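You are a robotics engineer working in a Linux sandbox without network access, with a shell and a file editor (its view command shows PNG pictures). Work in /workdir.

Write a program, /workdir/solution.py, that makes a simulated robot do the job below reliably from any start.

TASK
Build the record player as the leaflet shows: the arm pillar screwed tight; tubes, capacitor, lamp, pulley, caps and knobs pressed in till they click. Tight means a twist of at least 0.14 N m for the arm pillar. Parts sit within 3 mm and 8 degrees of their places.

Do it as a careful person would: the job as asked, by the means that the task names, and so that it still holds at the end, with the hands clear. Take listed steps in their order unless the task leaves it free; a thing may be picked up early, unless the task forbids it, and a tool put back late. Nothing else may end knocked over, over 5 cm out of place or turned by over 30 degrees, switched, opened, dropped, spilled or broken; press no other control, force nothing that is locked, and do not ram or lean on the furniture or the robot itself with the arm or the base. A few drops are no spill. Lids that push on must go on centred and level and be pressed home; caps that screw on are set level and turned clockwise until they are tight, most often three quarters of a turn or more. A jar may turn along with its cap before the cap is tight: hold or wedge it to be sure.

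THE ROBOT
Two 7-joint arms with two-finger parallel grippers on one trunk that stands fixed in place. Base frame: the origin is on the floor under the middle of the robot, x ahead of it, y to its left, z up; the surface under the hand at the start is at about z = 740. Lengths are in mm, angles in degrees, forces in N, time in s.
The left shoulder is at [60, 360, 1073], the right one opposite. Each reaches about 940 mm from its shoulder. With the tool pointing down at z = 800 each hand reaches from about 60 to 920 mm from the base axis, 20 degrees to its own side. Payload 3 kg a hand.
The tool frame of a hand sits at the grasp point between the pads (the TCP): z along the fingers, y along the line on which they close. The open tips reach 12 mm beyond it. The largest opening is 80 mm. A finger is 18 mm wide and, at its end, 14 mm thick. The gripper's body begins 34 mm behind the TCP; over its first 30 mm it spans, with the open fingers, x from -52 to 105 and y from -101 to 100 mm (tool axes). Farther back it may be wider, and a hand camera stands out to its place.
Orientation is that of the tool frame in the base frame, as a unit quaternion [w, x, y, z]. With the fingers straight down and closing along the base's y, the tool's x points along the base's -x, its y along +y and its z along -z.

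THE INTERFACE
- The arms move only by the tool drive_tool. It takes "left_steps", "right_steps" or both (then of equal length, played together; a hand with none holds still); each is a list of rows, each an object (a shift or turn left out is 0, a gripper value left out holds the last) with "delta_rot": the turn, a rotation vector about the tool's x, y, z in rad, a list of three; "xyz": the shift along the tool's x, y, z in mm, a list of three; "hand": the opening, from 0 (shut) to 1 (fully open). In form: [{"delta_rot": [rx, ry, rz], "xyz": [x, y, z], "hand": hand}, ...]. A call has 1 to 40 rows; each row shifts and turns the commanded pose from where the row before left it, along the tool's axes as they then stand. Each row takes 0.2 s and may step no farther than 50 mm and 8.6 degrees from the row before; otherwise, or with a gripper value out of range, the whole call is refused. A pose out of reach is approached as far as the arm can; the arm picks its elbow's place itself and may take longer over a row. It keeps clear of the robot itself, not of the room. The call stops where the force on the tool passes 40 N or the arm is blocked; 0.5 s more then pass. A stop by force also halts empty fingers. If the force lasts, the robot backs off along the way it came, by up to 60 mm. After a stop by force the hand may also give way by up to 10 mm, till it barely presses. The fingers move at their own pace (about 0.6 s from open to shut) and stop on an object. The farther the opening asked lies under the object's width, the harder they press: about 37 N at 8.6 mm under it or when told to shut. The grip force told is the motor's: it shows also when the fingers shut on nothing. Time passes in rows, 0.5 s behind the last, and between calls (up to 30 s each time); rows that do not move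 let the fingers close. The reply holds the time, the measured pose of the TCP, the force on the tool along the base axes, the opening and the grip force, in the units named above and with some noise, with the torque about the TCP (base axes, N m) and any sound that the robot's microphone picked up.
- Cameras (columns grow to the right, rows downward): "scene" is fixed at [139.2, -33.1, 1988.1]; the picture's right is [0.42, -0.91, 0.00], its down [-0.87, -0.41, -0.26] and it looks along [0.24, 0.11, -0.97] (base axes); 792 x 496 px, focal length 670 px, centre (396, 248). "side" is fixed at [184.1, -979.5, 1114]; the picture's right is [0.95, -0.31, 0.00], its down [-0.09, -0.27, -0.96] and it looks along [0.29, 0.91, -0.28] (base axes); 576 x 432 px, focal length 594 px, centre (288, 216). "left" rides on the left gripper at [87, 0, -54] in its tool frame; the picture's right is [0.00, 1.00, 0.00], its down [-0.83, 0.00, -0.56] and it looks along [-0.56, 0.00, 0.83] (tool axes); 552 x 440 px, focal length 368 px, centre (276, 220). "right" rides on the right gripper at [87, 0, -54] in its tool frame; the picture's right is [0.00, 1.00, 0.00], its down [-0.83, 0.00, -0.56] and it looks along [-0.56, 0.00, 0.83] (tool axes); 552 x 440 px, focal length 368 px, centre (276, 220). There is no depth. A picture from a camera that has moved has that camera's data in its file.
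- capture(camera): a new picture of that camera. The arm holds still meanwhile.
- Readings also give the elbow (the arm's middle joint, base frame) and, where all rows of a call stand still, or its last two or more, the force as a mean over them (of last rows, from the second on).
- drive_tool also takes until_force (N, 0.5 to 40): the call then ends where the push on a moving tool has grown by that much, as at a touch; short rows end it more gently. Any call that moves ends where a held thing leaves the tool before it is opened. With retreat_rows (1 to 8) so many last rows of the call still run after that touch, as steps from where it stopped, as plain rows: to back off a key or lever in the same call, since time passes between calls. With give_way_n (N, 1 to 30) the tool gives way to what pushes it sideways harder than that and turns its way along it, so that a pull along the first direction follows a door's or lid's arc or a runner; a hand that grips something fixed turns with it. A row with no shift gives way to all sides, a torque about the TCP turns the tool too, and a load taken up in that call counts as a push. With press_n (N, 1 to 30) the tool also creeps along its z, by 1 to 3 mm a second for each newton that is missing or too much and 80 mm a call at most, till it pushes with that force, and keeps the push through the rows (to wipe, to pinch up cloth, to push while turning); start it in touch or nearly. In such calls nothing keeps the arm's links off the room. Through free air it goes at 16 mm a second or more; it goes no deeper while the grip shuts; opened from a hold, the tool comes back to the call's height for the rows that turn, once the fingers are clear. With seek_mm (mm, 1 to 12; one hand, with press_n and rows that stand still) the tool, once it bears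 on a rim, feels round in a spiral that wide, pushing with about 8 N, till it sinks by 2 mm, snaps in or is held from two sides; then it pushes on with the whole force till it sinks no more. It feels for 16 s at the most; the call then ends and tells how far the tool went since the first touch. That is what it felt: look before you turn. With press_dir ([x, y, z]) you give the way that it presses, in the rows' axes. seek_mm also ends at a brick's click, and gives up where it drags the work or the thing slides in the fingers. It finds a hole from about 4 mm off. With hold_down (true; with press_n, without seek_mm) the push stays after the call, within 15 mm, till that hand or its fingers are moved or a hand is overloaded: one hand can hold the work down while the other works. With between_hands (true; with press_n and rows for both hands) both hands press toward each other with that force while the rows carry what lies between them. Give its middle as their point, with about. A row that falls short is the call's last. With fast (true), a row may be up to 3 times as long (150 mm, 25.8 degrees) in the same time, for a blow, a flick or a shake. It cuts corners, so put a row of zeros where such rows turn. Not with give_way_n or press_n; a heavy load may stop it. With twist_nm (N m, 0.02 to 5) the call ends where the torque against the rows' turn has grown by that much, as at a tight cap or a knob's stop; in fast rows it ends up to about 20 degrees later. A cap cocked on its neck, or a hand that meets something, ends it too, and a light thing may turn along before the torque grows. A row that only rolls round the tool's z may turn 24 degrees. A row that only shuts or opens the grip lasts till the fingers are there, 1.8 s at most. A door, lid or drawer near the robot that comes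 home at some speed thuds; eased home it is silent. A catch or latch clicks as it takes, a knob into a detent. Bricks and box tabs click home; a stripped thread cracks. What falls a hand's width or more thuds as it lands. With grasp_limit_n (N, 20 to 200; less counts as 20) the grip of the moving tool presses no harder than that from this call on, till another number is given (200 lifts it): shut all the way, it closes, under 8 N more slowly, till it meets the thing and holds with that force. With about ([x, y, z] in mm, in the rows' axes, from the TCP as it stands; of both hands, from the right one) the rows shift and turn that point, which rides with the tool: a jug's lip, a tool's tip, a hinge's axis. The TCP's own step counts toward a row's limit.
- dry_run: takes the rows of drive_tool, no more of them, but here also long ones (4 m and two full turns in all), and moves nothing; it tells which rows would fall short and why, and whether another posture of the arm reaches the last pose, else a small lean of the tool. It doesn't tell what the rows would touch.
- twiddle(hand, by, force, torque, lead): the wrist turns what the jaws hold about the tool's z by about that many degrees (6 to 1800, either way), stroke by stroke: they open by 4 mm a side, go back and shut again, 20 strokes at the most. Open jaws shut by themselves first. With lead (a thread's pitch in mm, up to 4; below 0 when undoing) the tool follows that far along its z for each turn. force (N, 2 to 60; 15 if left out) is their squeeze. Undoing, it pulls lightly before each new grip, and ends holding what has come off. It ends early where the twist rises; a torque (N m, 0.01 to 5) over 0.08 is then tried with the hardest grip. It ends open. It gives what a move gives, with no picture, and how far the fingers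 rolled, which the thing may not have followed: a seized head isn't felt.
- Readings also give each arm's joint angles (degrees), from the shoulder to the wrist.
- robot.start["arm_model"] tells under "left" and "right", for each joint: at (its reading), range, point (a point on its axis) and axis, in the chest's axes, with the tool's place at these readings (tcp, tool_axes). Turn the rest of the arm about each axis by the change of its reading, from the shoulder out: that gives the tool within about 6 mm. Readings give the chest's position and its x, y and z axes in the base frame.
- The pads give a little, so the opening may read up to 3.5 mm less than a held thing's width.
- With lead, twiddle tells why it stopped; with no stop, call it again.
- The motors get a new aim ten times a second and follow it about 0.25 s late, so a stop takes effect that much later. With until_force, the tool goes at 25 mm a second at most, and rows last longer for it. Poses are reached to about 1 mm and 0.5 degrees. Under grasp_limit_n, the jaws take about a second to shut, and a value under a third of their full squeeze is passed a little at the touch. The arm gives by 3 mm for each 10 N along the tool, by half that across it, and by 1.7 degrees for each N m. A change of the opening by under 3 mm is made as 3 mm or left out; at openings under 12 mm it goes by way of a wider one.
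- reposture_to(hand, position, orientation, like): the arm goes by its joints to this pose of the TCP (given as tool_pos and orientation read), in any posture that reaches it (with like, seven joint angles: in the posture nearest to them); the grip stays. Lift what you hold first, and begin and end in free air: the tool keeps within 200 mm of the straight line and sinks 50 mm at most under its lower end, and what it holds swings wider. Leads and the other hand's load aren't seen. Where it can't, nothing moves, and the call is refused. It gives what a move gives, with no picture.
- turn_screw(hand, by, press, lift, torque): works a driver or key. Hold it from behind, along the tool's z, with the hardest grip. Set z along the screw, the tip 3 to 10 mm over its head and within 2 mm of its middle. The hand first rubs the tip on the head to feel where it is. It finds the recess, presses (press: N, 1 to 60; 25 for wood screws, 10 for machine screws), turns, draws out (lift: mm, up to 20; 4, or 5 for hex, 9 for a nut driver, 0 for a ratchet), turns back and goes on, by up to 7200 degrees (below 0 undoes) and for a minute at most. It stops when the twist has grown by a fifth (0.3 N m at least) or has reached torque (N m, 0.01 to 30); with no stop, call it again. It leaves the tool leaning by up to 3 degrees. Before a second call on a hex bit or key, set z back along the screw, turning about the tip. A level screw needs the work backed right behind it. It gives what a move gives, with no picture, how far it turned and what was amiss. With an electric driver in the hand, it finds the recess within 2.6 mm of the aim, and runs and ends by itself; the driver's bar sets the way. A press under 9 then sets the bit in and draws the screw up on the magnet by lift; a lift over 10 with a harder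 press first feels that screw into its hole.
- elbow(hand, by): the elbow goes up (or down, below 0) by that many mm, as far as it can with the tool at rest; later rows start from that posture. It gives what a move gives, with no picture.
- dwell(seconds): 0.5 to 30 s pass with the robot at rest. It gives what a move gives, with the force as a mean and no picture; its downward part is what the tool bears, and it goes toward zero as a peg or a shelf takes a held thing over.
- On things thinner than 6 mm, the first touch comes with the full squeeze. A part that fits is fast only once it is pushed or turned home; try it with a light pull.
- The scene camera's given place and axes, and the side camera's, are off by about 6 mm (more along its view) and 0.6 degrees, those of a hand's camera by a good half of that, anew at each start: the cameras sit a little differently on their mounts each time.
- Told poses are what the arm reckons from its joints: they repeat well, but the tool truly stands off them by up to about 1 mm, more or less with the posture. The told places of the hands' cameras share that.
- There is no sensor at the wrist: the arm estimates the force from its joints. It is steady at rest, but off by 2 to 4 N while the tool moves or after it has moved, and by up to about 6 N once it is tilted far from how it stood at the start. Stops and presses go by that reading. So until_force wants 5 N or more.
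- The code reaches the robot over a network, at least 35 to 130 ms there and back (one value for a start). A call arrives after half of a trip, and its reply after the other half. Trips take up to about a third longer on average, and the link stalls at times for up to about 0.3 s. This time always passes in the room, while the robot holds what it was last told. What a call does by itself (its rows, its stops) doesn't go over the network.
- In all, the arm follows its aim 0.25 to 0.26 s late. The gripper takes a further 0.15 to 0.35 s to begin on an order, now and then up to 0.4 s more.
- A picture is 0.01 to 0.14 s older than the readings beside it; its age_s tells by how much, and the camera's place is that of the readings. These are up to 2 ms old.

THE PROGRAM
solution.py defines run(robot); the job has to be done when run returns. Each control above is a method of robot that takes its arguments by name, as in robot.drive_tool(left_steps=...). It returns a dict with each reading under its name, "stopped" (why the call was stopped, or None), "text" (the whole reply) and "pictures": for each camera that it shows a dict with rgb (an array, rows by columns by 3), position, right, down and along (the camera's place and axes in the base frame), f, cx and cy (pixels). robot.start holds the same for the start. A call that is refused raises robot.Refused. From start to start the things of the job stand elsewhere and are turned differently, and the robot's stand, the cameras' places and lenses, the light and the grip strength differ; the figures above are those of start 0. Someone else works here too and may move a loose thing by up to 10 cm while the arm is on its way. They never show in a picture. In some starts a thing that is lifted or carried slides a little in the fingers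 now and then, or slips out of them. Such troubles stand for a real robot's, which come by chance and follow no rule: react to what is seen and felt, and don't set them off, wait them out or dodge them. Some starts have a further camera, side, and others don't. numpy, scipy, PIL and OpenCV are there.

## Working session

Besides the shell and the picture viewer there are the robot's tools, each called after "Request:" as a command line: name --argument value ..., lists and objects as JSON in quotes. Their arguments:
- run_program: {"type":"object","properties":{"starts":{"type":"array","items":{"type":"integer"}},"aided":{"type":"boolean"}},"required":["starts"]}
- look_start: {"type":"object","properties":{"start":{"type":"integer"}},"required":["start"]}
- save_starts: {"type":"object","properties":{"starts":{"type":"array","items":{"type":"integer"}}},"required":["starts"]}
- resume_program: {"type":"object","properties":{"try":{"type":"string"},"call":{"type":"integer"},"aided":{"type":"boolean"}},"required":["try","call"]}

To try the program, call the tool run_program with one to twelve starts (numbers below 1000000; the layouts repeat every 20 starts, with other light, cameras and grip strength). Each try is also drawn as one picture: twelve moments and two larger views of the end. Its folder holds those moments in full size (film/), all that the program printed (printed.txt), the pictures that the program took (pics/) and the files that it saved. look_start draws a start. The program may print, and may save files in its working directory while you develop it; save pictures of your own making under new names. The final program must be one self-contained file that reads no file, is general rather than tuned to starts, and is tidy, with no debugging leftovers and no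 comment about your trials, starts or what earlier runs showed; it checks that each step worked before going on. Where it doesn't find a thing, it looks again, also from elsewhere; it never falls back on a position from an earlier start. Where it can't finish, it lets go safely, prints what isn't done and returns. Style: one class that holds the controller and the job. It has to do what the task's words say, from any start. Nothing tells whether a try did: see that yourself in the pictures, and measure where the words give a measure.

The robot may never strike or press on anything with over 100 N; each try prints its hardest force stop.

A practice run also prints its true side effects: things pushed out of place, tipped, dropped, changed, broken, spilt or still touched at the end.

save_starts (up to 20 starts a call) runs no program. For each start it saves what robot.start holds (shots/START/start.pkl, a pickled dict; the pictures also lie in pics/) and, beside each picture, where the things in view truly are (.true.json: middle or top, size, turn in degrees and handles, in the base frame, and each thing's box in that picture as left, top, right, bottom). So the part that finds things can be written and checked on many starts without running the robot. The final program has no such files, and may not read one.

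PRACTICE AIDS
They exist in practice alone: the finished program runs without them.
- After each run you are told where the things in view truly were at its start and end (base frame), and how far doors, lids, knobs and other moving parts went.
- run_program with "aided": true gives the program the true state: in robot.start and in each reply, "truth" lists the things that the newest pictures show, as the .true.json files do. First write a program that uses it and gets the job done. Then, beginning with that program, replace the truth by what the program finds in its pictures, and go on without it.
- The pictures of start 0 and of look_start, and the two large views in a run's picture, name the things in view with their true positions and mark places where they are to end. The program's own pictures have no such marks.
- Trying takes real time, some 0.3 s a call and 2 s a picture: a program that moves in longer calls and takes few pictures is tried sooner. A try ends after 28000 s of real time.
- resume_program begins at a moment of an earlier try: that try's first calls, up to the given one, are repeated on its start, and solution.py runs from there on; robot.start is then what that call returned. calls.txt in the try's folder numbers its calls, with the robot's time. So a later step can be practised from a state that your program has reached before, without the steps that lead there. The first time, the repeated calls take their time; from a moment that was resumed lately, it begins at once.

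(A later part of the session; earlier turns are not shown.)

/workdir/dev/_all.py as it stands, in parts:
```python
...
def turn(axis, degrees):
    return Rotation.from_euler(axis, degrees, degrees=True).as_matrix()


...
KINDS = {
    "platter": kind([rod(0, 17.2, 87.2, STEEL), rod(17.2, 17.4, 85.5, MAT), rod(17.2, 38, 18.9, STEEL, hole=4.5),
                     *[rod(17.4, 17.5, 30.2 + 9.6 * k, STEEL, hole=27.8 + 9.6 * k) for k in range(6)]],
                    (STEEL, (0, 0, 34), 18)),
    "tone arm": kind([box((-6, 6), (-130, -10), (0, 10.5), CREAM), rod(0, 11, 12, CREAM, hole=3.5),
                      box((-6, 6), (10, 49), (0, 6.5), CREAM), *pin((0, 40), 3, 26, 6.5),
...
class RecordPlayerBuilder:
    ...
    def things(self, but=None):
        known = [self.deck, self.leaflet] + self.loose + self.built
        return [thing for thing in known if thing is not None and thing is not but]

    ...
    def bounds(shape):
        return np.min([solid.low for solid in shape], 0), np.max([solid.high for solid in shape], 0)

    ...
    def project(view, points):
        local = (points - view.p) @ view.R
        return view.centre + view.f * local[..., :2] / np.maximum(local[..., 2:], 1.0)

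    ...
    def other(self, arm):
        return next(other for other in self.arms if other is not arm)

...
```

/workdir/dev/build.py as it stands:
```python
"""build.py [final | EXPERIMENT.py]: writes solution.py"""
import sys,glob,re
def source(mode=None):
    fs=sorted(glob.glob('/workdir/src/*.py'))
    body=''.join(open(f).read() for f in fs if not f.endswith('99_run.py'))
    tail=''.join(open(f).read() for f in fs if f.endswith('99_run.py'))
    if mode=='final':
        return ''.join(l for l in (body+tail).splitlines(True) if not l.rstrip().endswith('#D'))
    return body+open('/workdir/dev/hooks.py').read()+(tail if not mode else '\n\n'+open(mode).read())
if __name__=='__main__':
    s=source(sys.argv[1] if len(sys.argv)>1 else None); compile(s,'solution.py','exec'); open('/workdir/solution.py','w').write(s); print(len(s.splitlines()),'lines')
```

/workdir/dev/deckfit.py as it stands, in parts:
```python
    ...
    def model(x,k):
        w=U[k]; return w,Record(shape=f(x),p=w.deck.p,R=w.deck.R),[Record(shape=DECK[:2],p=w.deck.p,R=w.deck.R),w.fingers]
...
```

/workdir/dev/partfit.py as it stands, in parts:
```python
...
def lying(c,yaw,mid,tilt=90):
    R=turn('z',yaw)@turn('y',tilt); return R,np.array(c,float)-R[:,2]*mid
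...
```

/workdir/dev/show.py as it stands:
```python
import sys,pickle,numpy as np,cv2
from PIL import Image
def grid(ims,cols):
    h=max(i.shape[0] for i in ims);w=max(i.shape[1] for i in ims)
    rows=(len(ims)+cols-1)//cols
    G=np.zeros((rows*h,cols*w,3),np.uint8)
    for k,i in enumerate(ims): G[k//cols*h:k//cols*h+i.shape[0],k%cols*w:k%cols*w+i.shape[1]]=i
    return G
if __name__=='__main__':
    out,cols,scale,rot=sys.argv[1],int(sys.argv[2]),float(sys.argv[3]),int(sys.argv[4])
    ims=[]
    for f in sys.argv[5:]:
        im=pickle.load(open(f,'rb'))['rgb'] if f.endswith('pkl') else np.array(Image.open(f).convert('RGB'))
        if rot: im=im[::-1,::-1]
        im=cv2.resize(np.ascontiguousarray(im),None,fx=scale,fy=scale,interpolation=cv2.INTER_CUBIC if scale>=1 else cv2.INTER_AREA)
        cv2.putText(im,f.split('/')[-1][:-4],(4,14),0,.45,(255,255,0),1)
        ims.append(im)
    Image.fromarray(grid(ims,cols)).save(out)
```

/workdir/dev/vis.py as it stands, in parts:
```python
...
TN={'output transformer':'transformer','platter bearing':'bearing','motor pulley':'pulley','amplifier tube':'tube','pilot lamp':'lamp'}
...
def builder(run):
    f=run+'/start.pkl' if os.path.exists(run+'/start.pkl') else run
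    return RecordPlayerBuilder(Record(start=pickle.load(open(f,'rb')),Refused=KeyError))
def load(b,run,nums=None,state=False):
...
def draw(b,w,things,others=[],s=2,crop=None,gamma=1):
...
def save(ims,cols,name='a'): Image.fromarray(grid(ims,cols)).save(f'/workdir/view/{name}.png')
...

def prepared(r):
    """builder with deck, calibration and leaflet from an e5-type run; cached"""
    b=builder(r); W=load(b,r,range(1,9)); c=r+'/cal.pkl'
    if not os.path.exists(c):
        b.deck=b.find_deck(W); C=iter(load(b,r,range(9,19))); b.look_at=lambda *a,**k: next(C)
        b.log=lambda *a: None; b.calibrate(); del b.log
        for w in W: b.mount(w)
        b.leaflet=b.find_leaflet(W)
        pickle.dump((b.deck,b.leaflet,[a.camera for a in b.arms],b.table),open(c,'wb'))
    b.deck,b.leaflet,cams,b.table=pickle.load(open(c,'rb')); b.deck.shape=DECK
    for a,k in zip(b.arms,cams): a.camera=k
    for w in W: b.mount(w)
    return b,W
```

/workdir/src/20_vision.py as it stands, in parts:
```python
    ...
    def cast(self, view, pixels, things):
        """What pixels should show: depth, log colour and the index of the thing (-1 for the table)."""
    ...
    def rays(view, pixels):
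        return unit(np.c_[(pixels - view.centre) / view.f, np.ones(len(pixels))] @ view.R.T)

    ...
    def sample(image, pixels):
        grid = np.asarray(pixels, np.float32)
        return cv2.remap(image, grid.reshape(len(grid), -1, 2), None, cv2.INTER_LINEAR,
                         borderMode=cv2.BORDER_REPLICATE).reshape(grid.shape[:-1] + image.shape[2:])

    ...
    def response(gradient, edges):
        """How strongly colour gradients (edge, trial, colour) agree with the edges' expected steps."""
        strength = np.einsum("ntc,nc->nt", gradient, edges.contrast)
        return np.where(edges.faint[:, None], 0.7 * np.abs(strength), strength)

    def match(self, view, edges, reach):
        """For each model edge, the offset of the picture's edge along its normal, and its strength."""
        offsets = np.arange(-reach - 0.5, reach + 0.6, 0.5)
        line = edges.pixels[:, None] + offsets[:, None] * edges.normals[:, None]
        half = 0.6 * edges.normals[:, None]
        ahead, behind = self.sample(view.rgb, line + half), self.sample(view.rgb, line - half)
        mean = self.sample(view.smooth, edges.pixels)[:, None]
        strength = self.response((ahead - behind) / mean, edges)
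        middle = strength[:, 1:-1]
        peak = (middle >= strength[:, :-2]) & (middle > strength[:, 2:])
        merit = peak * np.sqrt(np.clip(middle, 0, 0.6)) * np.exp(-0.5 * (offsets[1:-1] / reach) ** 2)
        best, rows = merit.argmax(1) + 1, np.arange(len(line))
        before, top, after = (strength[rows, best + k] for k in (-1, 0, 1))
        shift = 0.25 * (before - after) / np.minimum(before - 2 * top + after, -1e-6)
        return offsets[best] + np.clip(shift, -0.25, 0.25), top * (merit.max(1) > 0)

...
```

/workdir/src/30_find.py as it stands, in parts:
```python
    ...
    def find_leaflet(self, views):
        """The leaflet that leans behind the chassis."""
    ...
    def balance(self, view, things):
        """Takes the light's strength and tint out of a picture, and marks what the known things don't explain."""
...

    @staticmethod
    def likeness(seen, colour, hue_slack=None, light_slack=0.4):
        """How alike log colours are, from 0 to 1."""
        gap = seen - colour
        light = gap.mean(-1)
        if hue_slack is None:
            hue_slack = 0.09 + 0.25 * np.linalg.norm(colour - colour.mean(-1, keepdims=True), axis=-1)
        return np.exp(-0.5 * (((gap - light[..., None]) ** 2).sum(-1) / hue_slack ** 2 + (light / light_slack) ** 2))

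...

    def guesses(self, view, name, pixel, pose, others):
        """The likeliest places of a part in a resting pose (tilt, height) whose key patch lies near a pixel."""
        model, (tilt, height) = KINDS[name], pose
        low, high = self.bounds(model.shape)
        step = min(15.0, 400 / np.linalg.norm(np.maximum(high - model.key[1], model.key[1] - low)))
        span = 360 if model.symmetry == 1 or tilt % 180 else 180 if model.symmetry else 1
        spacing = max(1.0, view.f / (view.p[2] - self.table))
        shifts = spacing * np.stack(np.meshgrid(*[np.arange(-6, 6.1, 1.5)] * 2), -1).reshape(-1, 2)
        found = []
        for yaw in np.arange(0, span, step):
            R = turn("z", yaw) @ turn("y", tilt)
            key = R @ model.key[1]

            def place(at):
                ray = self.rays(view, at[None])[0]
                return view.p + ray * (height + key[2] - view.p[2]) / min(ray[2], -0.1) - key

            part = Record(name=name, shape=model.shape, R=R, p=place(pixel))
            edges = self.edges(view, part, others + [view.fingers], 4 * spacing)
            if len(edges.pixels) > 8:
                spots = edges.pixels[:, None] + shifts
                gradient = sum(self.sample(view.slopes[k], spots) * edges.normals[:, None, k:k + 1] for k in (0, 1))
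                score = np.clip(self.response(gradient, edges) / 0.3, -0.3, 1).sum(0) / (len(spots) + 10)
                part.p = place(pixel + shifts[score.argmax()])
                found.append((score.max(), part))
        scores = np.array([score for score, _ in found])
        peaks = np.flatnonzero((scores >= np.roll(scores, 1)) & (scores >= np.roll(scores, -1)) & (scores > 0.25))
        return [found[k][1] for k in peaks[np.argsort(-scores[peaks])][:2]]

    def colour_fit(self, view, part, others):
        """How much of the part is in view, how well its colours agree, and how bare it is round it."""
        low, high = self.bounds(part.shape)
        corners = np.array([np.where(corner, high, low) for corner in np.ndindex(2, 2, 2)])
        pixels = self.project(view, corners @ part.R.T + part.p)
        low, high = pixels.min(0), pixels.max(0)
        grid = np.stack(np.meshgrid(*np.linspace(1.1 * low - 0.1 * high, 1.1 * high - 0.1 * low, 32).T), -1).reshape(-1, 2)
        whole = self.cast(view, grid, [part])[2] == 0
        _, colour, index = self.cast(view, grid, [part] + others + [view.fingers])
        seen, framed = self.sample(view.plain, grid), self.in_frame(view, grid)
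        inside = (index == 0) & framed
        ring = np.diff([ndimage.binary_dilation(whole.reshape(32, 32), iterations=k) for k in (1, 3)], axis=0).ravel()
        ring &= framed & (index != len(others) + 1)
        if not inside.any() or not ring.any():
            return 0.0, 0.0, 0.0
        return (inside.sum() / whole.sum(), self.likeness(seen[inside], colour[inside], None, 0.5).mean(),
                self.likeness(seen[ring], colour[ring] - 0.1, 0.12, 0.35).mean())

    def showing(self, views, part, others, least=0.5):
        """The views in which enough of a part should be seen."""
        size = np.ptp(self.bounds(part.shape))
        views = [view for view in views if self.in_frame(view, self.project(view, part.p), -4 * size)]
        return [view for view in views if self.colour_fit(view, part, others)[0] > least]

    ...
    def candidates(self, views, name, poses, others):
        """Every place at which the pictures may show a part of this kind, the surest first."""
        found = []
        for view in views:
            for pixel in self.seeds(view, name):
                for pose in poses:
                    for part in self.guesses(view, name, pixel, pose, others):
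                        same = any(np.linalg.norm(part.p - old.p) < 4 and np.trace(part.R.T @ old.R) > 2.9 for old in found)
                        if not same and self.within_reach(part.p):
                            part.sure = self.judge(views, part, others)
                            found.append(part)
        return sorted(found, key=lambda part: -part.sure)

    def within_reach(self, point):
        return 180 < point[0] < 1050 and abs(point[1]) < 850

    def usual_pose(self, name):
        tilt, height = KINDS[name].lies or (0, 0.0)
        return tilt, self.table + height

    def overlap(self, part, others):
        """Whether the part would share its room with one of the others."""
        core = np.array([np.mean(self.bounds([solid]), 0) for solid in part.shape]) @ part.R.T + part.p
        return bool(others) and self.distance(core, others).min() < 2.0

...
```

```bash
cd /workdir && cat dev/colours.py && python - <<'E'
p='dev/vis.py'; s=open(p).read()
s=s[:s.index("def prepared")]+'''def prepared(r):
    """builder with deck, calibration and leaflet from an e5-type run, and its scan views"""
    b=builder(r); W=load(b,r,range(19,35),True); c=r+'/cal.pkl'
    if not os.path.exists(c):
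        b.log=lambda *a: None
        pickle.dump(b.find_leaflet(W+load(b,r,range(1,19))),open(c,'wb')); del b.log
    b.leaflet=pickle.load(open(c,'rb'))
    return b,W
'''
open(p,'w').write(s)
E
cat > dev/findtest.py <<'E'
from vis import *
for s in sys.argv[1:]:
    t0=time.time(); r=(glob.glob(f'runs/009_start{s}')+glob.glob(f'runs/010_start{s}'))[0]; b,W=prepared(r); T=pickle.load(open('dev/truths.pkl','rb'))[int(s)%20].values()
    for w in W: b.balance(w,b.things())
    known=b.things(); C=[]
    for n in KINDS: C+=b.candidates(W,n,[b.usual_pose(n)],known)
    C.sort(key=lambda p:-p.sure); want={n:2 if n in('tube','control knob') else 1 for n in KINDS}; out=[]; nxt={}
    for p in C:
        if b.overlap(p,b.things()): continue
        if want[p.name]:
            b.loose.append(p); want[p.name]-=1
            tr=[t for t in T if TN.get(t['name'],t['name'])==p.name]
            lo,hi=b.bounds(p.shape); ctr=p.p+p.R@((lo+hi)/2)
            p.e=min([np.linalg.norm(ctr[:2]-t['centre'][:2]) for t in tr] or [-1])
        else: nxt.setdefault(p.name,p)
    for p in b.loose:
        n=nxt.get(p.name); rival=max([q.sure for q in C if q.name!=p.name and b.overlap(q,[p])]+[0]); flip=max([q.sure for q in C if q.name==p.name and b.overlap(q,[p]) and np.trace(q.R.T@p.R)<0 and (KINDS[p.name].lies or p.name=='tone arm')]+[0])
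        if p.sure<.55 or (p.e>2 and 'knob' not in p.name) or (n and n.sure>p.sure-.2) or rival>p.sure-.15 or flip>p.sure-.15:
            out.append('%s %.2f(%s e%.0f next %.2f rival %.2f flip %.2f)'%(p.name,p.sure,np.array(p.terms),p.e,n.sure if n else 0,rival,flip))
    print(s,round(time.time()-t0),'s',[n for n in want if want[n]],'\n   '+'\n   '.join(out),flush=True)
    pickle.dump(b.loose,open(r+'/loose.pkl','wb'))
    save([draw(b,w,b.things(),s=1) for w in W],4,f'f{s}')
E
(python dev/findtest.py 0 1 > /tmp/a.txt &  python dev/findtest.py 5 6  > /tmp/b.txt; wait); cat /tmp/a.txt /tmp/b.txt
```

```text
from vis import *
acc={}
for s in range(11):
    r=f'runs/008_start{s}'; b,W=prepared(r); T=pickle.load(open(r+'/truth.pkl','rb')); L=pickle.load(open(r+'/loose.pkl','rb'))
    for w in W: b.balance(w,b.things())
    for p in L:
        p.shape=KINDS[p.name].shape; lo,hi=b.bounds(p.shape); ctr=p.p+p.R@((lo+hi)/2)
        e=min([np.linalg.norm(ctr[:2]-t['centre'][:2]) for t in T if TN.get(t['name'],t['name'])==p.name] or [0])
        if e>2.5 or s==8: continue
        for w in b.showing(W,p,b.things(),.9):
            c=b.project(w,ctr); g=c+np.stack(np.meshgrid(*[np.arange(-1,1,.04)*np.ptp((lo,hi))*.6]*2),-1).reshape(-1,2); g=g[b.in_frame(w,g)]
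            _,col,idx=b.cast(w,g,[Record(shape=[q],p=p.p,R=p.R) for q in p.shape]+b.things()+[w.fingers]); seen=b.sample(w.plain,g)
            for i in range(len(p.shape)):
                if (idx==i).sum()>5: acc.setdefault((p.name,i),[]).append(np.median(seen[idx==i]-col[idx==i],0))
last=None
for (n,i),v in sorted(acc.items()):
    if n=='platter' and i>3: continue
    q=KINDS[n].shape[i]; print(('\n'+n if n!=last else ''),i,np.exp(q.colour+np.median(v,0)).round().astype(int).tolist(),'%.2f'%np.mean(v,1).std(),end=';'); last=n
0 65 s [] 
   spindle cap 0.53([0.84 0.51 0.79 2.  ] e1 next 0.00 rival 0.18 flip 0.00)
   arm rest 0.51([0.68 0.62 0.9  2.  ] e1 next 0.29 rival 0.33 flip 0.00)
   speed knob 0.49([0.79 0.51 0.76 4.  ] e-1 next 0.00 rival 0.18 flip 0.00)
   capacitor 0.49([0.69 0.59 0.85 2.  ] e2 next 0.00 rival 0.19 flip 0.41)
   bearing 0.48([0.85 0.39 0.81 4.  ] e1 next 0.00 rival 0.32 flip 0.00)
   pivot cap 0.48([0.79 0.51 0.71 4.  ] e0 next 0.00 rival 0.27 flip 0.00)
   tube 0.44([0.51 0.82 0.9  2.  ] e1 next 0.28 rival 0.32 flip 0.00)
   pulley 0.44([0.82 0.39 0.74 3.  ] e0 next 0.00 rival 0.25 flip 0.00)
   tube 0.34([0.43 0.7  0.89 2.  ] e9 next 0.28 rival 0.32 flip 0.00)
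   transformer 0.30([0.47 0.49 0.82 3.  ] e6 next 0.13 rival 0.19 flip 0.00)
1 63 s [] 
   tube 0.68([0.76 0.82 0.97 2.  ] e1 next 0.28 rival 0.63 flip 0.00)
   idler wheel 0.55([0.67 0.72 0.92 3.  ] e1 next 0.00 rival 0.10 flip 0.00)
   platter 0.50([0.64 0.66 0.93 3.  ] e0 next 0.00 rival 0.27 flip 0.00)
   pulley 0.50([0.85 0.46 0.75 2.  ] e1 next 0.00 rival 0.17 flip 0.00)
   bearing 0.44([0.73 0.54 0.68 1.  ] e1 next 0.00 rival 0.34 flip 0.00)
5 62 s [] 
   arm pillar 0.56([0.68 0.83 0.8  2.  ] e1 next 0.20 rival 0.26 flip 0.42)
   lamp 0.53([0.71 0.74 0.74 2.  ] e1 next 0.00 rival 0.00 flip 0.00)
   pivot cap 0.53([0.85 0.55 0.7  4.  ] e1 next 0.05 rival 0.36 flip 0.00)
   pulley 0.52([0.88 0.51 0.68 2.  ] e0 next 0.05 rival 0.21 flip 0.00)
   transformer 0.52([0.72 0.59 0.87 3.  ] e1 next 0.16 rival 0.26 flip 0.00)
   platter 0.51([0.66 0.64 0.94 3.  ] e0 next 0.00 rival 0.29 flip 0.00)
   capacitor 0.50([0.72 0.62 0.77 4.  ] e1 next 0.00 rival 0.13 flip 0.37)
   speed knob 0.49([0.8  0.56 0.65 2.  ] e-1 next 0.00 rival 0.08 flip 0.00)
   bearing 0.48([0.84 0.45 0.73 3.  ] e1 next 0.10 rival 0.34 flip 0.00)
   tube 0.38([0.46 0.79 0.84 4.  ] e3 next 0.27 rival 0.29 flip 0.29)
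6 66 s [] 
   arm pillar 0.57([0.65 0.86 0.87 3.  ] e1 next 0.29 rival 0.24 flip 0.44)
   bearing 0.54([0.88 0.47 0.83 2.  ] e1 next 0.00 rival 0.26 flip 0.00)
   tube 0.54([0.63 0.8  0.91 2.  ] e1 next 0.32 rival 0.28 flip 0.35)
   pulley 0.48([0.8  0.47 0.77 3.  ] e0 next 0.11 rival 0.22 flip 0.00)
   lamp 0.48([0.62 0.69 0.86 2.  ] e1 next 0.00 rival 0.21 flip 0.18)
   tube 0.46([0.59 0.74 0.85 3.  ] e4 next 0.32 rival 0.30 flip 0.21)
   counterweight 0.41([0.5  0.96 0.72 1.  ] e1 next 0.24 rival 0.31 flip 0.00)
   capacitor 0.35([0.48 0.63 0.84 2.  ] e1 next 0.00 rival 0.17 flip 0.34)
   transformer 0.21([0.41 0.4  0.65 2.  ] e18 next 0.14 rival 0.24 flip 0.00)
```

```bash
cd /workdir && cat > dev/partcrops.py <<'E'
"""partcrops.py NAME STARTS: crops of a kind in scan views, raw and with the fit"""
from vis import *
ims=[]
for s in sys.argv[2:]:
    r=(glob.glob(f'runs/009_start{s}')+glob.glob(f'runs/010_start{s}'))[0]; b,W=prepared(r); b.loose=pickle.load(open(r+'/loose.pkl','rb'))
    for w in W: b.balance(w,b.things())
    for p in b.loose:
        p.shape=KINDS[p.name].shape
        if p.name in sys.argv[1].split(','):
            for w in b.showing(W,p,b.things(p))[:2]:
                c=b.project(w,p.p+p.R@np.mean(b.bounds(p.shape),0))
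                raw=cv2.getRectSubPix(cv2.resize(w.rgb.astype('u1'),None,fx=2,fy=2,interpolation=cv2.INTER_CUBIC),(220,220),tuple(map(float,2*c)))
                ims+=[raw,draw(b,w,[p],b.things(p),2,220)]
save(ims,8)
E
python dev/partcrops.py tube,transformer 0 1 5 6
```

```text
(no output)
```

View /workdir/view/a.png

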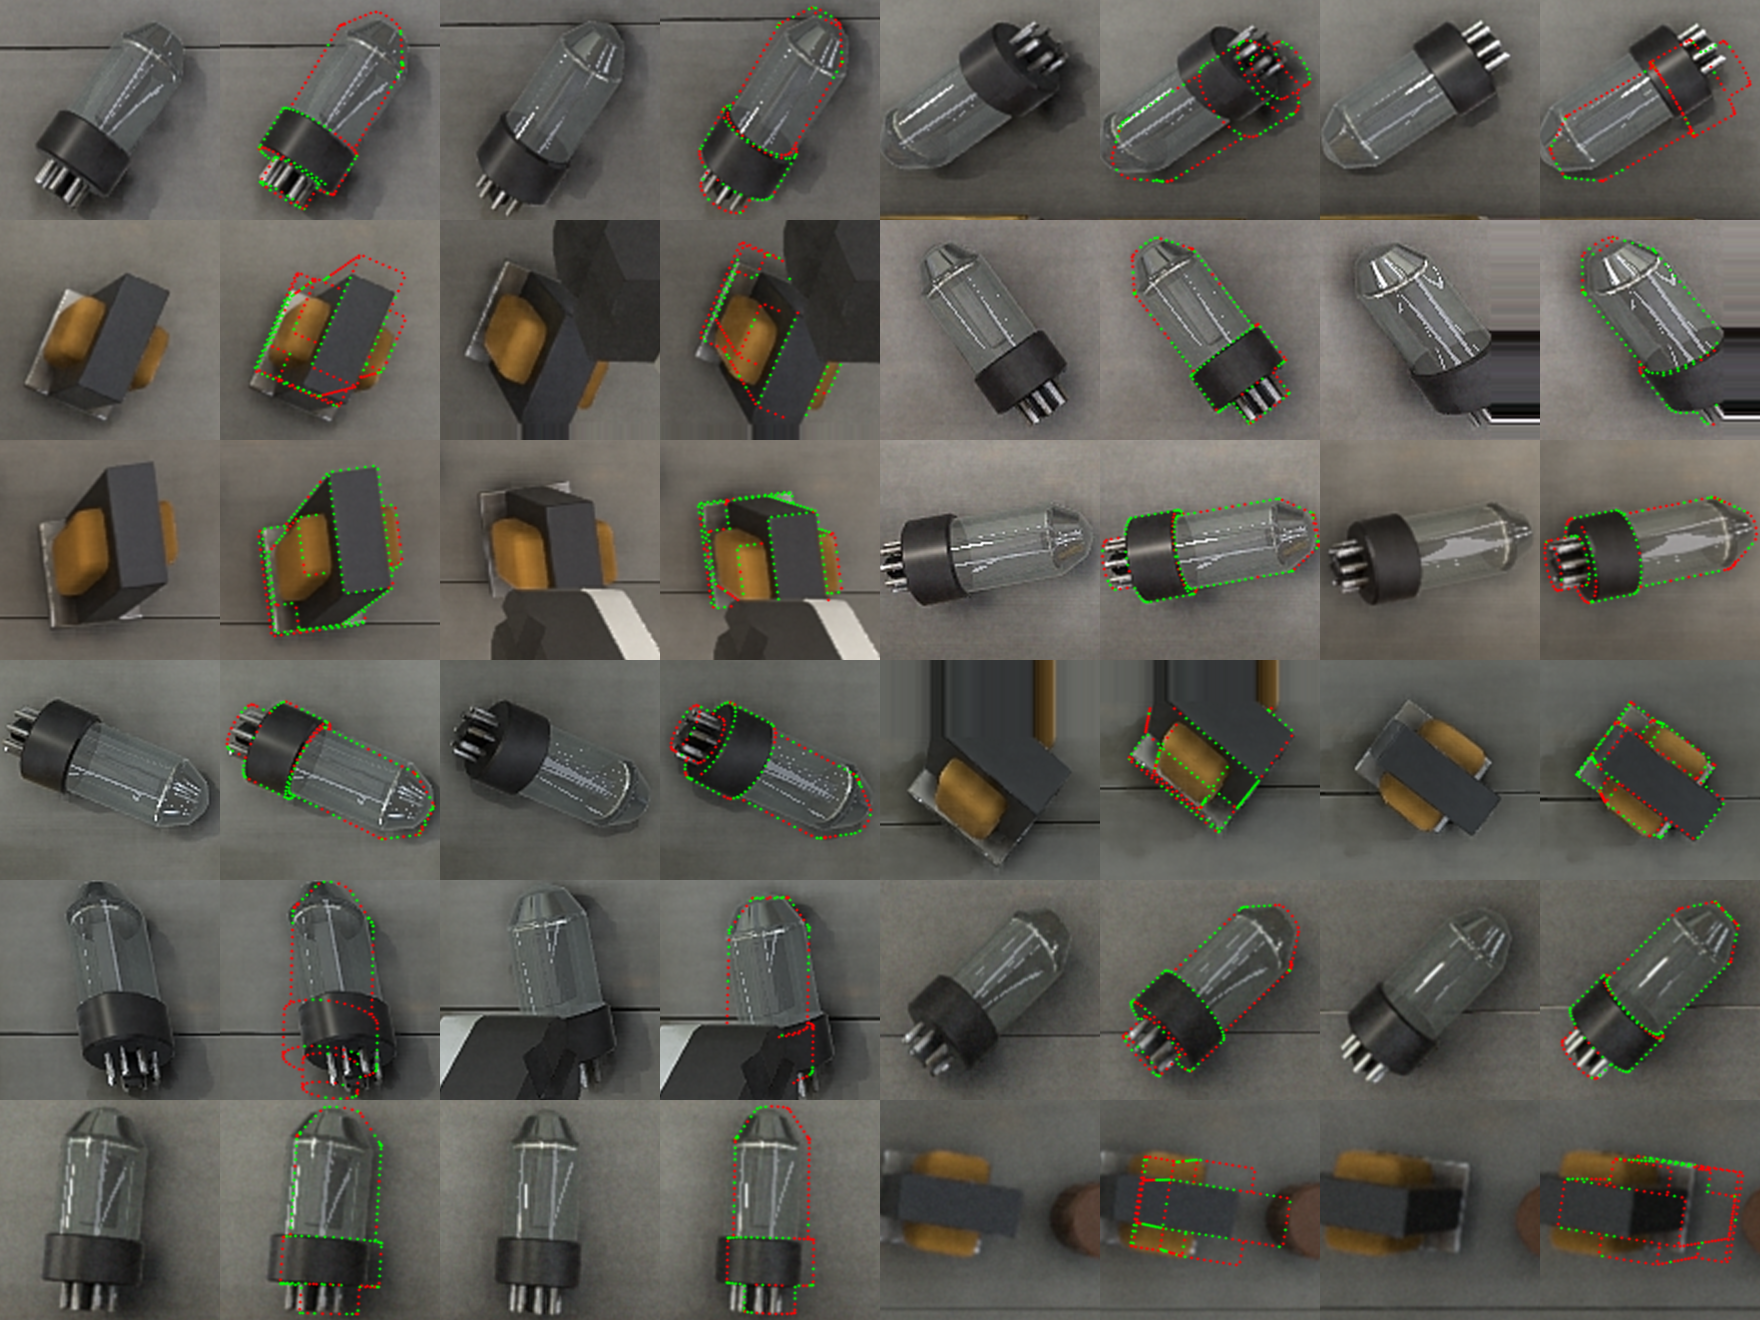

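```bash
cd /workdir && python - <<'E'
p='src/30_find.py'; s=open(p).read()
a=s.index("    def guesses"); b=s.index("    def colour_fit")
s=s[:a]+'''    def guesses(self, view, name, pixel, pose, others):
        """The likeliest places of a part in a resting pose (its axes and height) whose key patch lies near a pixel."""
        model, (lying, height) = KINDS[name], pose
        low, high = self.bounds(model.shape)
        step = min(12.0, 400 / np.linalg.norm(np.maximum(high - model.key[1], model.key[1] - low)))
        span = 360 if model.symmetry == 1 or abs(lying[2, 2]) < 0.9 else 180 if model.symmetry else 1
        scale = view.f / (view.p[2] - self.table)
        grain, reach = max(1.5, 0.8 * scale), (model.key[2] + 3) * scale
        shifts = np.stack(np.meshgrid(*[np.arange(-reach, reach + 0.1, grain)] * 2), -1).reshape(-1, 2)
        shifts = shifts[np.hypot(*shifts.T) < reach]
        others, found = others + [view.fingers], []
        for yaw in np.arange(0, span, step):
            R = turn("z", yaw) @ lying
            key = R @ model.key[1]

            def place(at):
                ray = self.rays(view, at[None])[0]
                return view.p + ray * (height + key[2] - view.p[2]) / min(ray[2], -0.1) - key

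            part = Record(name=name, shape=model.shape, R=R, p=place(pixel))
            edges = self.edges(view, part, others, 4 * max(1.0, scale))
            if len(edges.pixels) > 8:
                spots = edges.pixels[:, None] + shifts
                gradient = sum(self.sample(view.slopes[k], spots) * edges.normals[:, None, k:k + 1] for k in (0, 1))
                score = np.clip(self.response(gradient, edges) / 0.3, -0.3, np.where(edges.faint, 0.5, 1)[:, None]).sum(0)
                best = np.argsort(-score)[:40]
                beside = (edges.pixels + np.array([2.5, -2.5])[:, None, None] * edges.normals).reshape(-1, 2)
                colours = self.cast(view, beside, [part] + others)[1]
                alike = self.likeness(self.sample(view.plain, beside[:, None] + shifts[best]), colours[:, None], None, 0.5).mean(0)
                score = score[best] / (len(spots) + 10) * alike
                part.p = place(pixel + shifts[best[score.argmax()]])
                found.append((score.max(), part))
        scores = np.array([score for score, _ in found])
        peaks = np.flatnonzero((scores >= np.roll(scores, 1)) & (scores >= np.roll(scores, -1)) & (scores > 0.15))
        return [found[k][1] for k in peaks[np.argsort(-scores[peaks])][:2]]

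'''+s[b:]
s=s.replace('''        tilt, height = KINDS[name].lies or (0, 0.0)
        return tilt, self.table + height''','''        tilt, height = KINDS[name].lies or (0, 0.0)
        return turn("y", tilt), self.table + height''')
s=s.replace('''                        same = any(np.linalg.norm(part.p - old.p) < 4 and np.trace(part.R.T @ old.R) > 2.9 for old in found)
                        if not same and self.within_reach(part.p):''','''                        if self.within_reach(part.p) and not any(self.alike(part, old) for old in found):''')
s=s.replace('''    def within_reach(self, point):''','''    @staticmethod
    def alike(one, other):
        """Whether two poses of a part come to nearly the same."""
        symmetry, cosines = KINDS[one.name].symmetry, (one.R * other.R).sum(0)
        around = abs(cosines[0]) if symmetry == 2 else cosines[0] if symmetry else 1.0
        return np.linalg.norm(one.p - other.p) < 2.5 and min(around, cosines[2]) > 0.99

    def within_reach(self, point):''')
open(p,'w').write(s)
p='src/20_vision.py'; s=open(p).read()
s=s.replace("        return offsets[best] + np.clip(shift, -0.25, 0.25), top * (merit.max(1) > 0)","        top = np.minimum(top, np.where(edges.faint, 0.13, 1.0)) * (merit.max(1) > 0)\n        return offsets[best] + np.clip(shift, -0.25, 0.25), top")
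open(p,'w').write(s)
E
(python dev/findtest.py 0 1 2 3 4 > /tmp/a.txt &  python dev/findtest.py 5 6 7 8 9 > /tmp/b.txt; wait); grep -v "^   .* e[01] " /tmp/a.txt /tmp/b.txt -h
```

```text
0 99 s [] 
   speed knob 0.49([0.79 0.51 0.76 4.  ] e-1 next 0.00 rival 0.00 flip 0.00)
   capacitor 0.42([0.63 0.55 0.81 2.  ] e7 next 0.00 rival 0.18 flip 0.38)
   tube 0.36([0.45 0.74 0.89 3.  ] e3 next 0.27 rival 0.29 flip 0.00)
1 88 s [] 
2 87 s [] 
3 87 s [] 
4 86 s [] 
   arm pillar 0.39([0.46 0.83 0.87 4.  ] e2 next 0.26 rival 0.30 flip 0.37)
5 92 s [] 
   arm pillar 0.54([0.66 0.82 0.81 2.  ] e2 next 0.38 rival 0.26 flip 0.43)
   speed knob 0.48([0.8  0.56 0.65 2.  ] e-1 next 0.00 rival 0.00 flip 0.00)
6 89 s [] 
   tube 0.40([0.52 0.72 0.84 3.  ] e6 next 0.32 rival 0.35 flip 0.29)
7 91 s [] 
   tube 0.40([0.54 0.73 0.72 2.  ] e3 next 0.32 rival 0.37 flip 0.00)
8 101 s [] 
   speed knob 0.46([0.77 0.66 0.53 2.  ] e-1 next 0.24 rival 0.20 flip 0.00)
9 86 s [] 
   speed knob 0.51([0.7  0.65 0.8  3.  ] e-1 next 0.29 rival 0.00 flip 0.00)
   tube 0.40([0.45 0.84 0.93 2.  ] e3 next 0.23 rival 0.37 flip 0.20)
   counterweight 0.27([0.38 0.71 0.72 2.  ] e4 next 0.25 rival 0.19 flip 0.00)
```

```bash
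cd /workdir && python dev/partcrops.py "capacitor,arm pillar,counterweight" 0 4 9 && cp view/a.png view/b.png && python dev/partcrops.py tube 0 6 7 9
```

```text
(no output)
```

View /workdir/view/b.png

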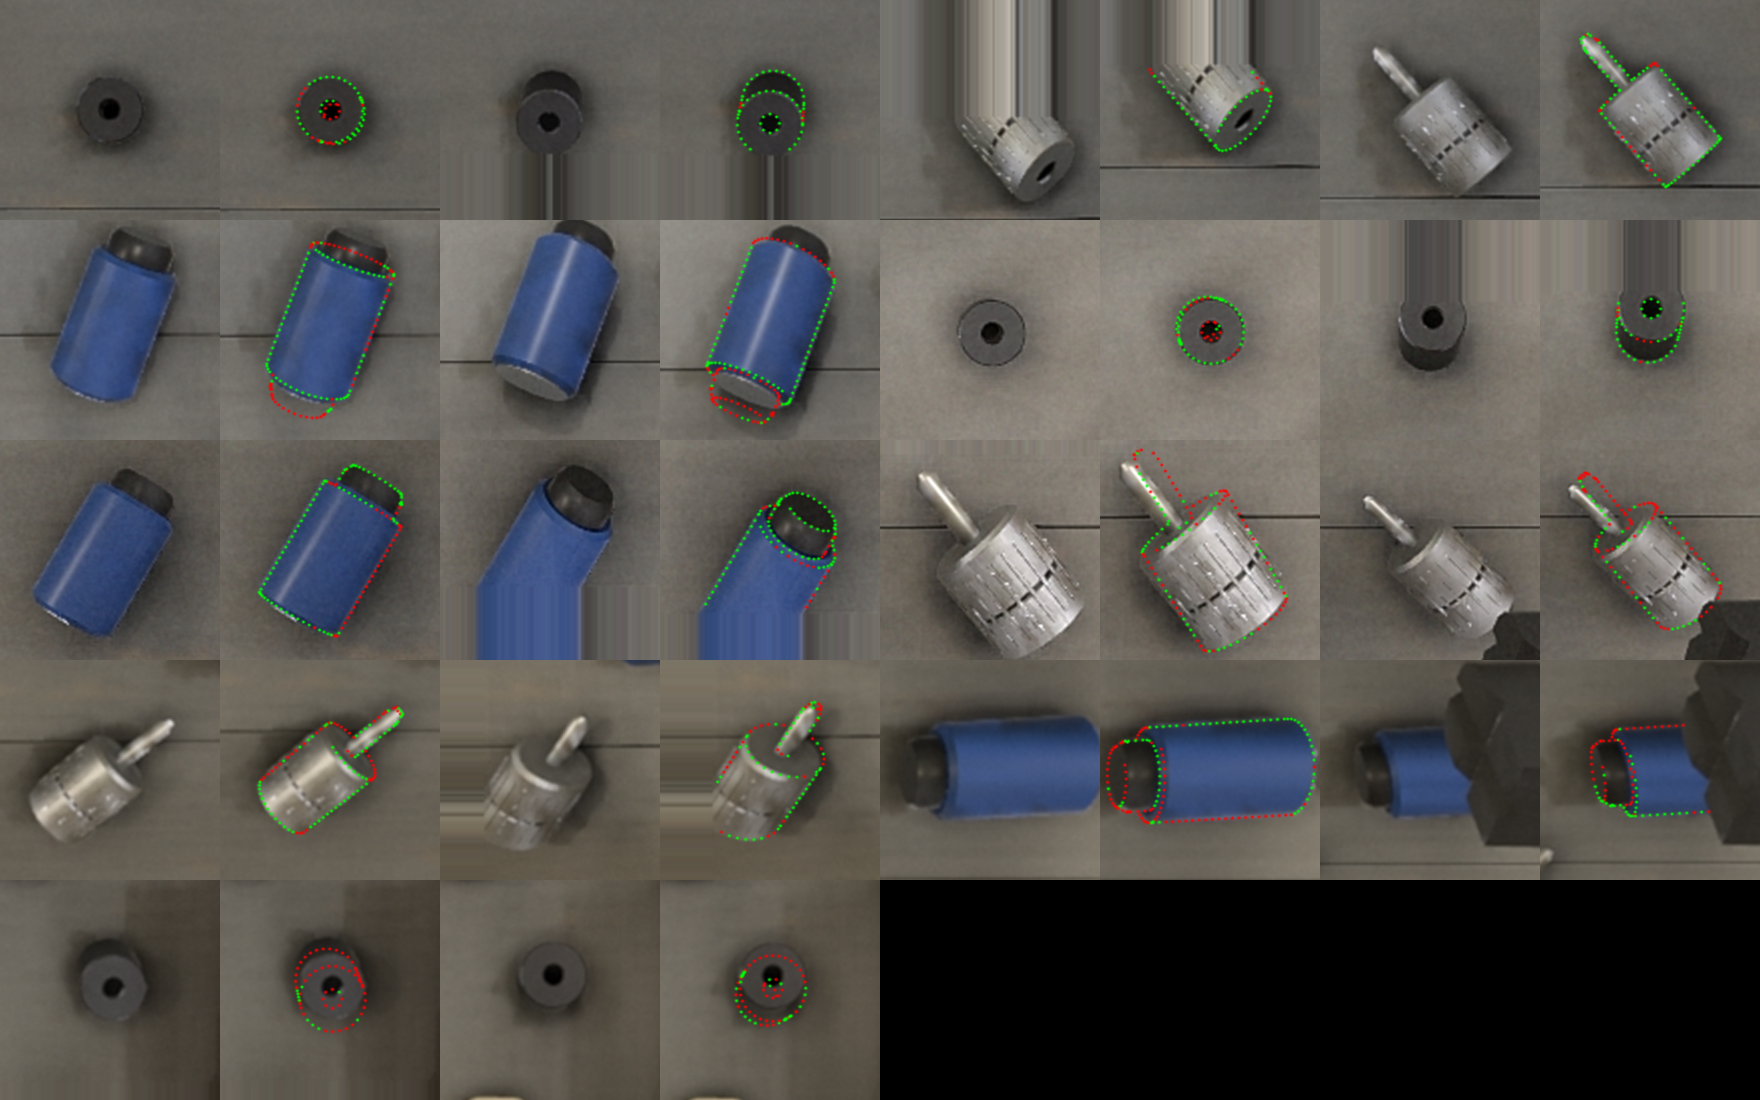

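View /workdir/view/a.png

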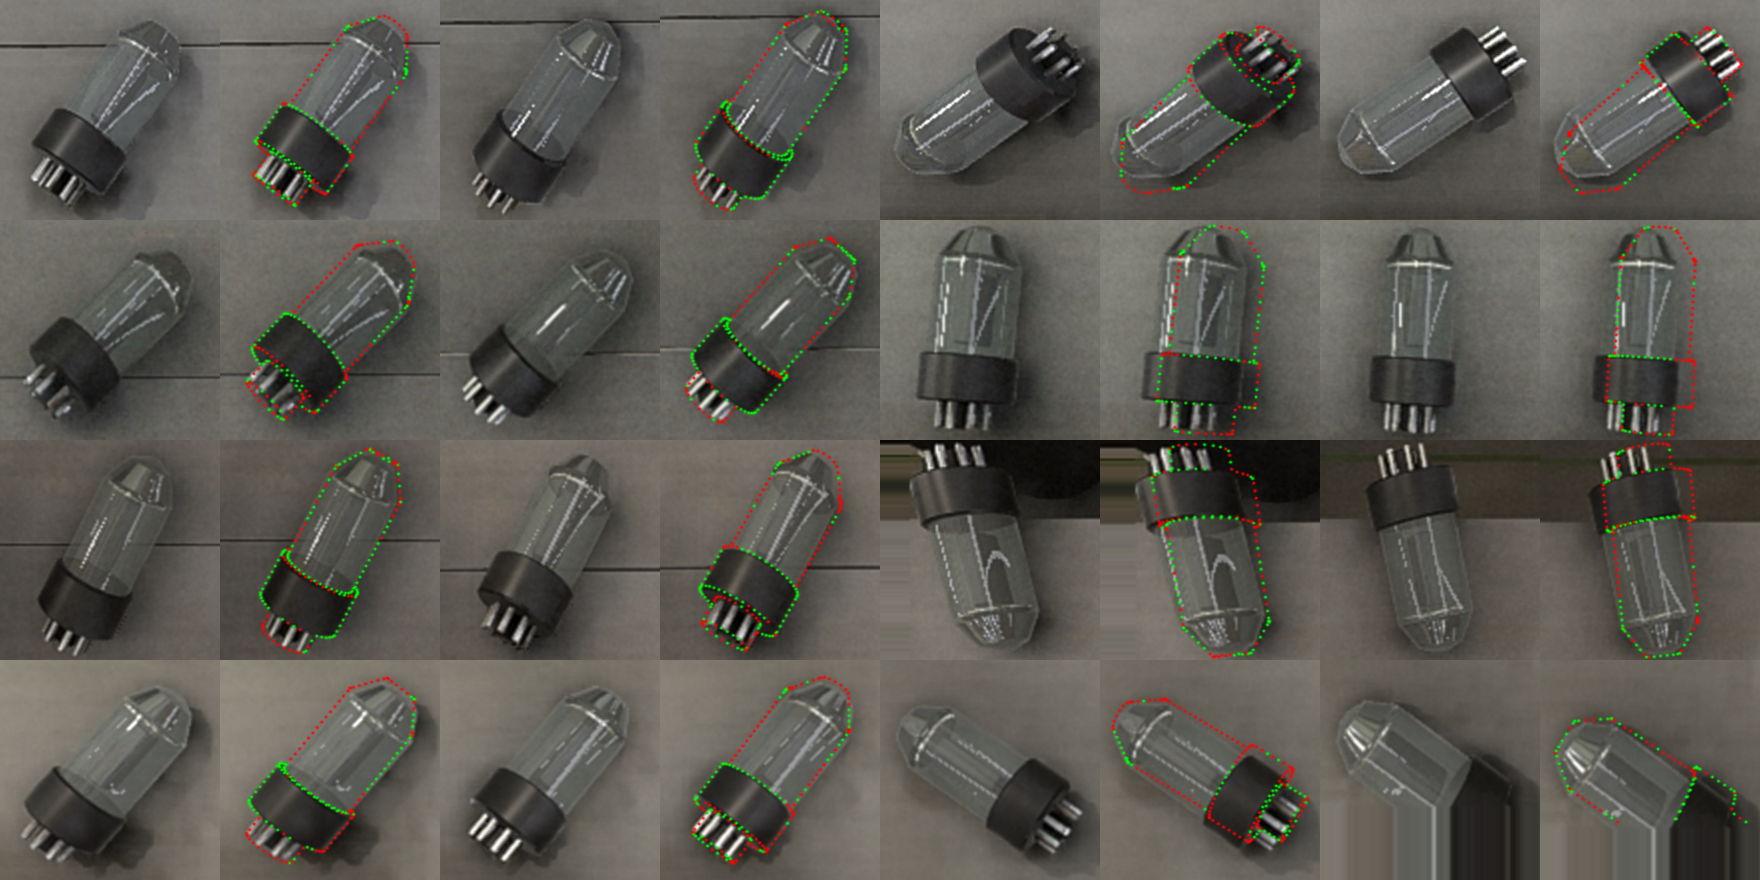

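```bash
cd /workdir && sed -i "s/for s in range(11):/for s in range(10):/; s/008_start/009_start/; s/ or s==8//; s/T=pickle.load(open(r+'\/truth.pkl','rb'))/T=pickle.load(open('dev\/truths.pkl','rb'))[s].values()/; s/if e>2.5/if e>1.5/" dev/colours.py && python dev/colours.py
```

```text
arm pillar 0 [150, 152, 147] 0.09; 1 [147, 149, 146] 0.09; 2 [148, 149, 145] 0.13;
arm rest 0 [73, 73, 71] 0.27; 1 [45, 45, 45] 0.12; 2 [55, 55, 54] 0.16; 3 [52, 52, 50] 0.13;
bearing 0 [127, 86, 55] 0.07;
capacitor 0 [67, 69, 67] 0.11; 1 [54, 59, 63] 0.08; 2 [69, 95, 146] 0.05;
control knob 0 [192, 185, 155] 0.04;
counterweight 0 [68, 68, 69] 0.11;
idler wheel 0 [40, 40, 38] 0.07; 1 [159, 163, 160] 0.12;
lamp 0 [127, 128, 123] 0.08; 1 [119, 119, 115] 0.11; 2 [133, 135, 132] 0.10; 3 [68, 124, 77] 0.08; 4 [70, 133, 83] 0.15;
pivot cap 0 [150, 121, 47] 0.14;
platter 0 [131, 135, 130] 0.16; 1 [54, 60, 61] 0.04; 2 [152, 150, 142] 0.04; 3 [105, 104, 99] 0.08;
pulley 0 [143, 121, 52] 0.12;
speed knob 0 [94, 71, 57] 0.09;
spindle cap 0 [150, 60, 59] 0.08;
tone arm 0 [190, 182, 156] 0.05; 1 [192, 185, 153] 0.04; 2 [173, 166, 140] 0.05; 5 [180, 170, 144] 0.06; 6 [157, 128, 51] 0.20;
transformer 0 [98, 97, 92] 0.15; 1 [66, 68, 70] 0.07; 2 [134, 103, 54] 0.09;
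tube 0 [78, 79, 74] 0.17; 1 [59, 58, 57] 0.06; 2 [106, 109, 104] 0.04; 3 [103, 105, 100] 0.10;
```

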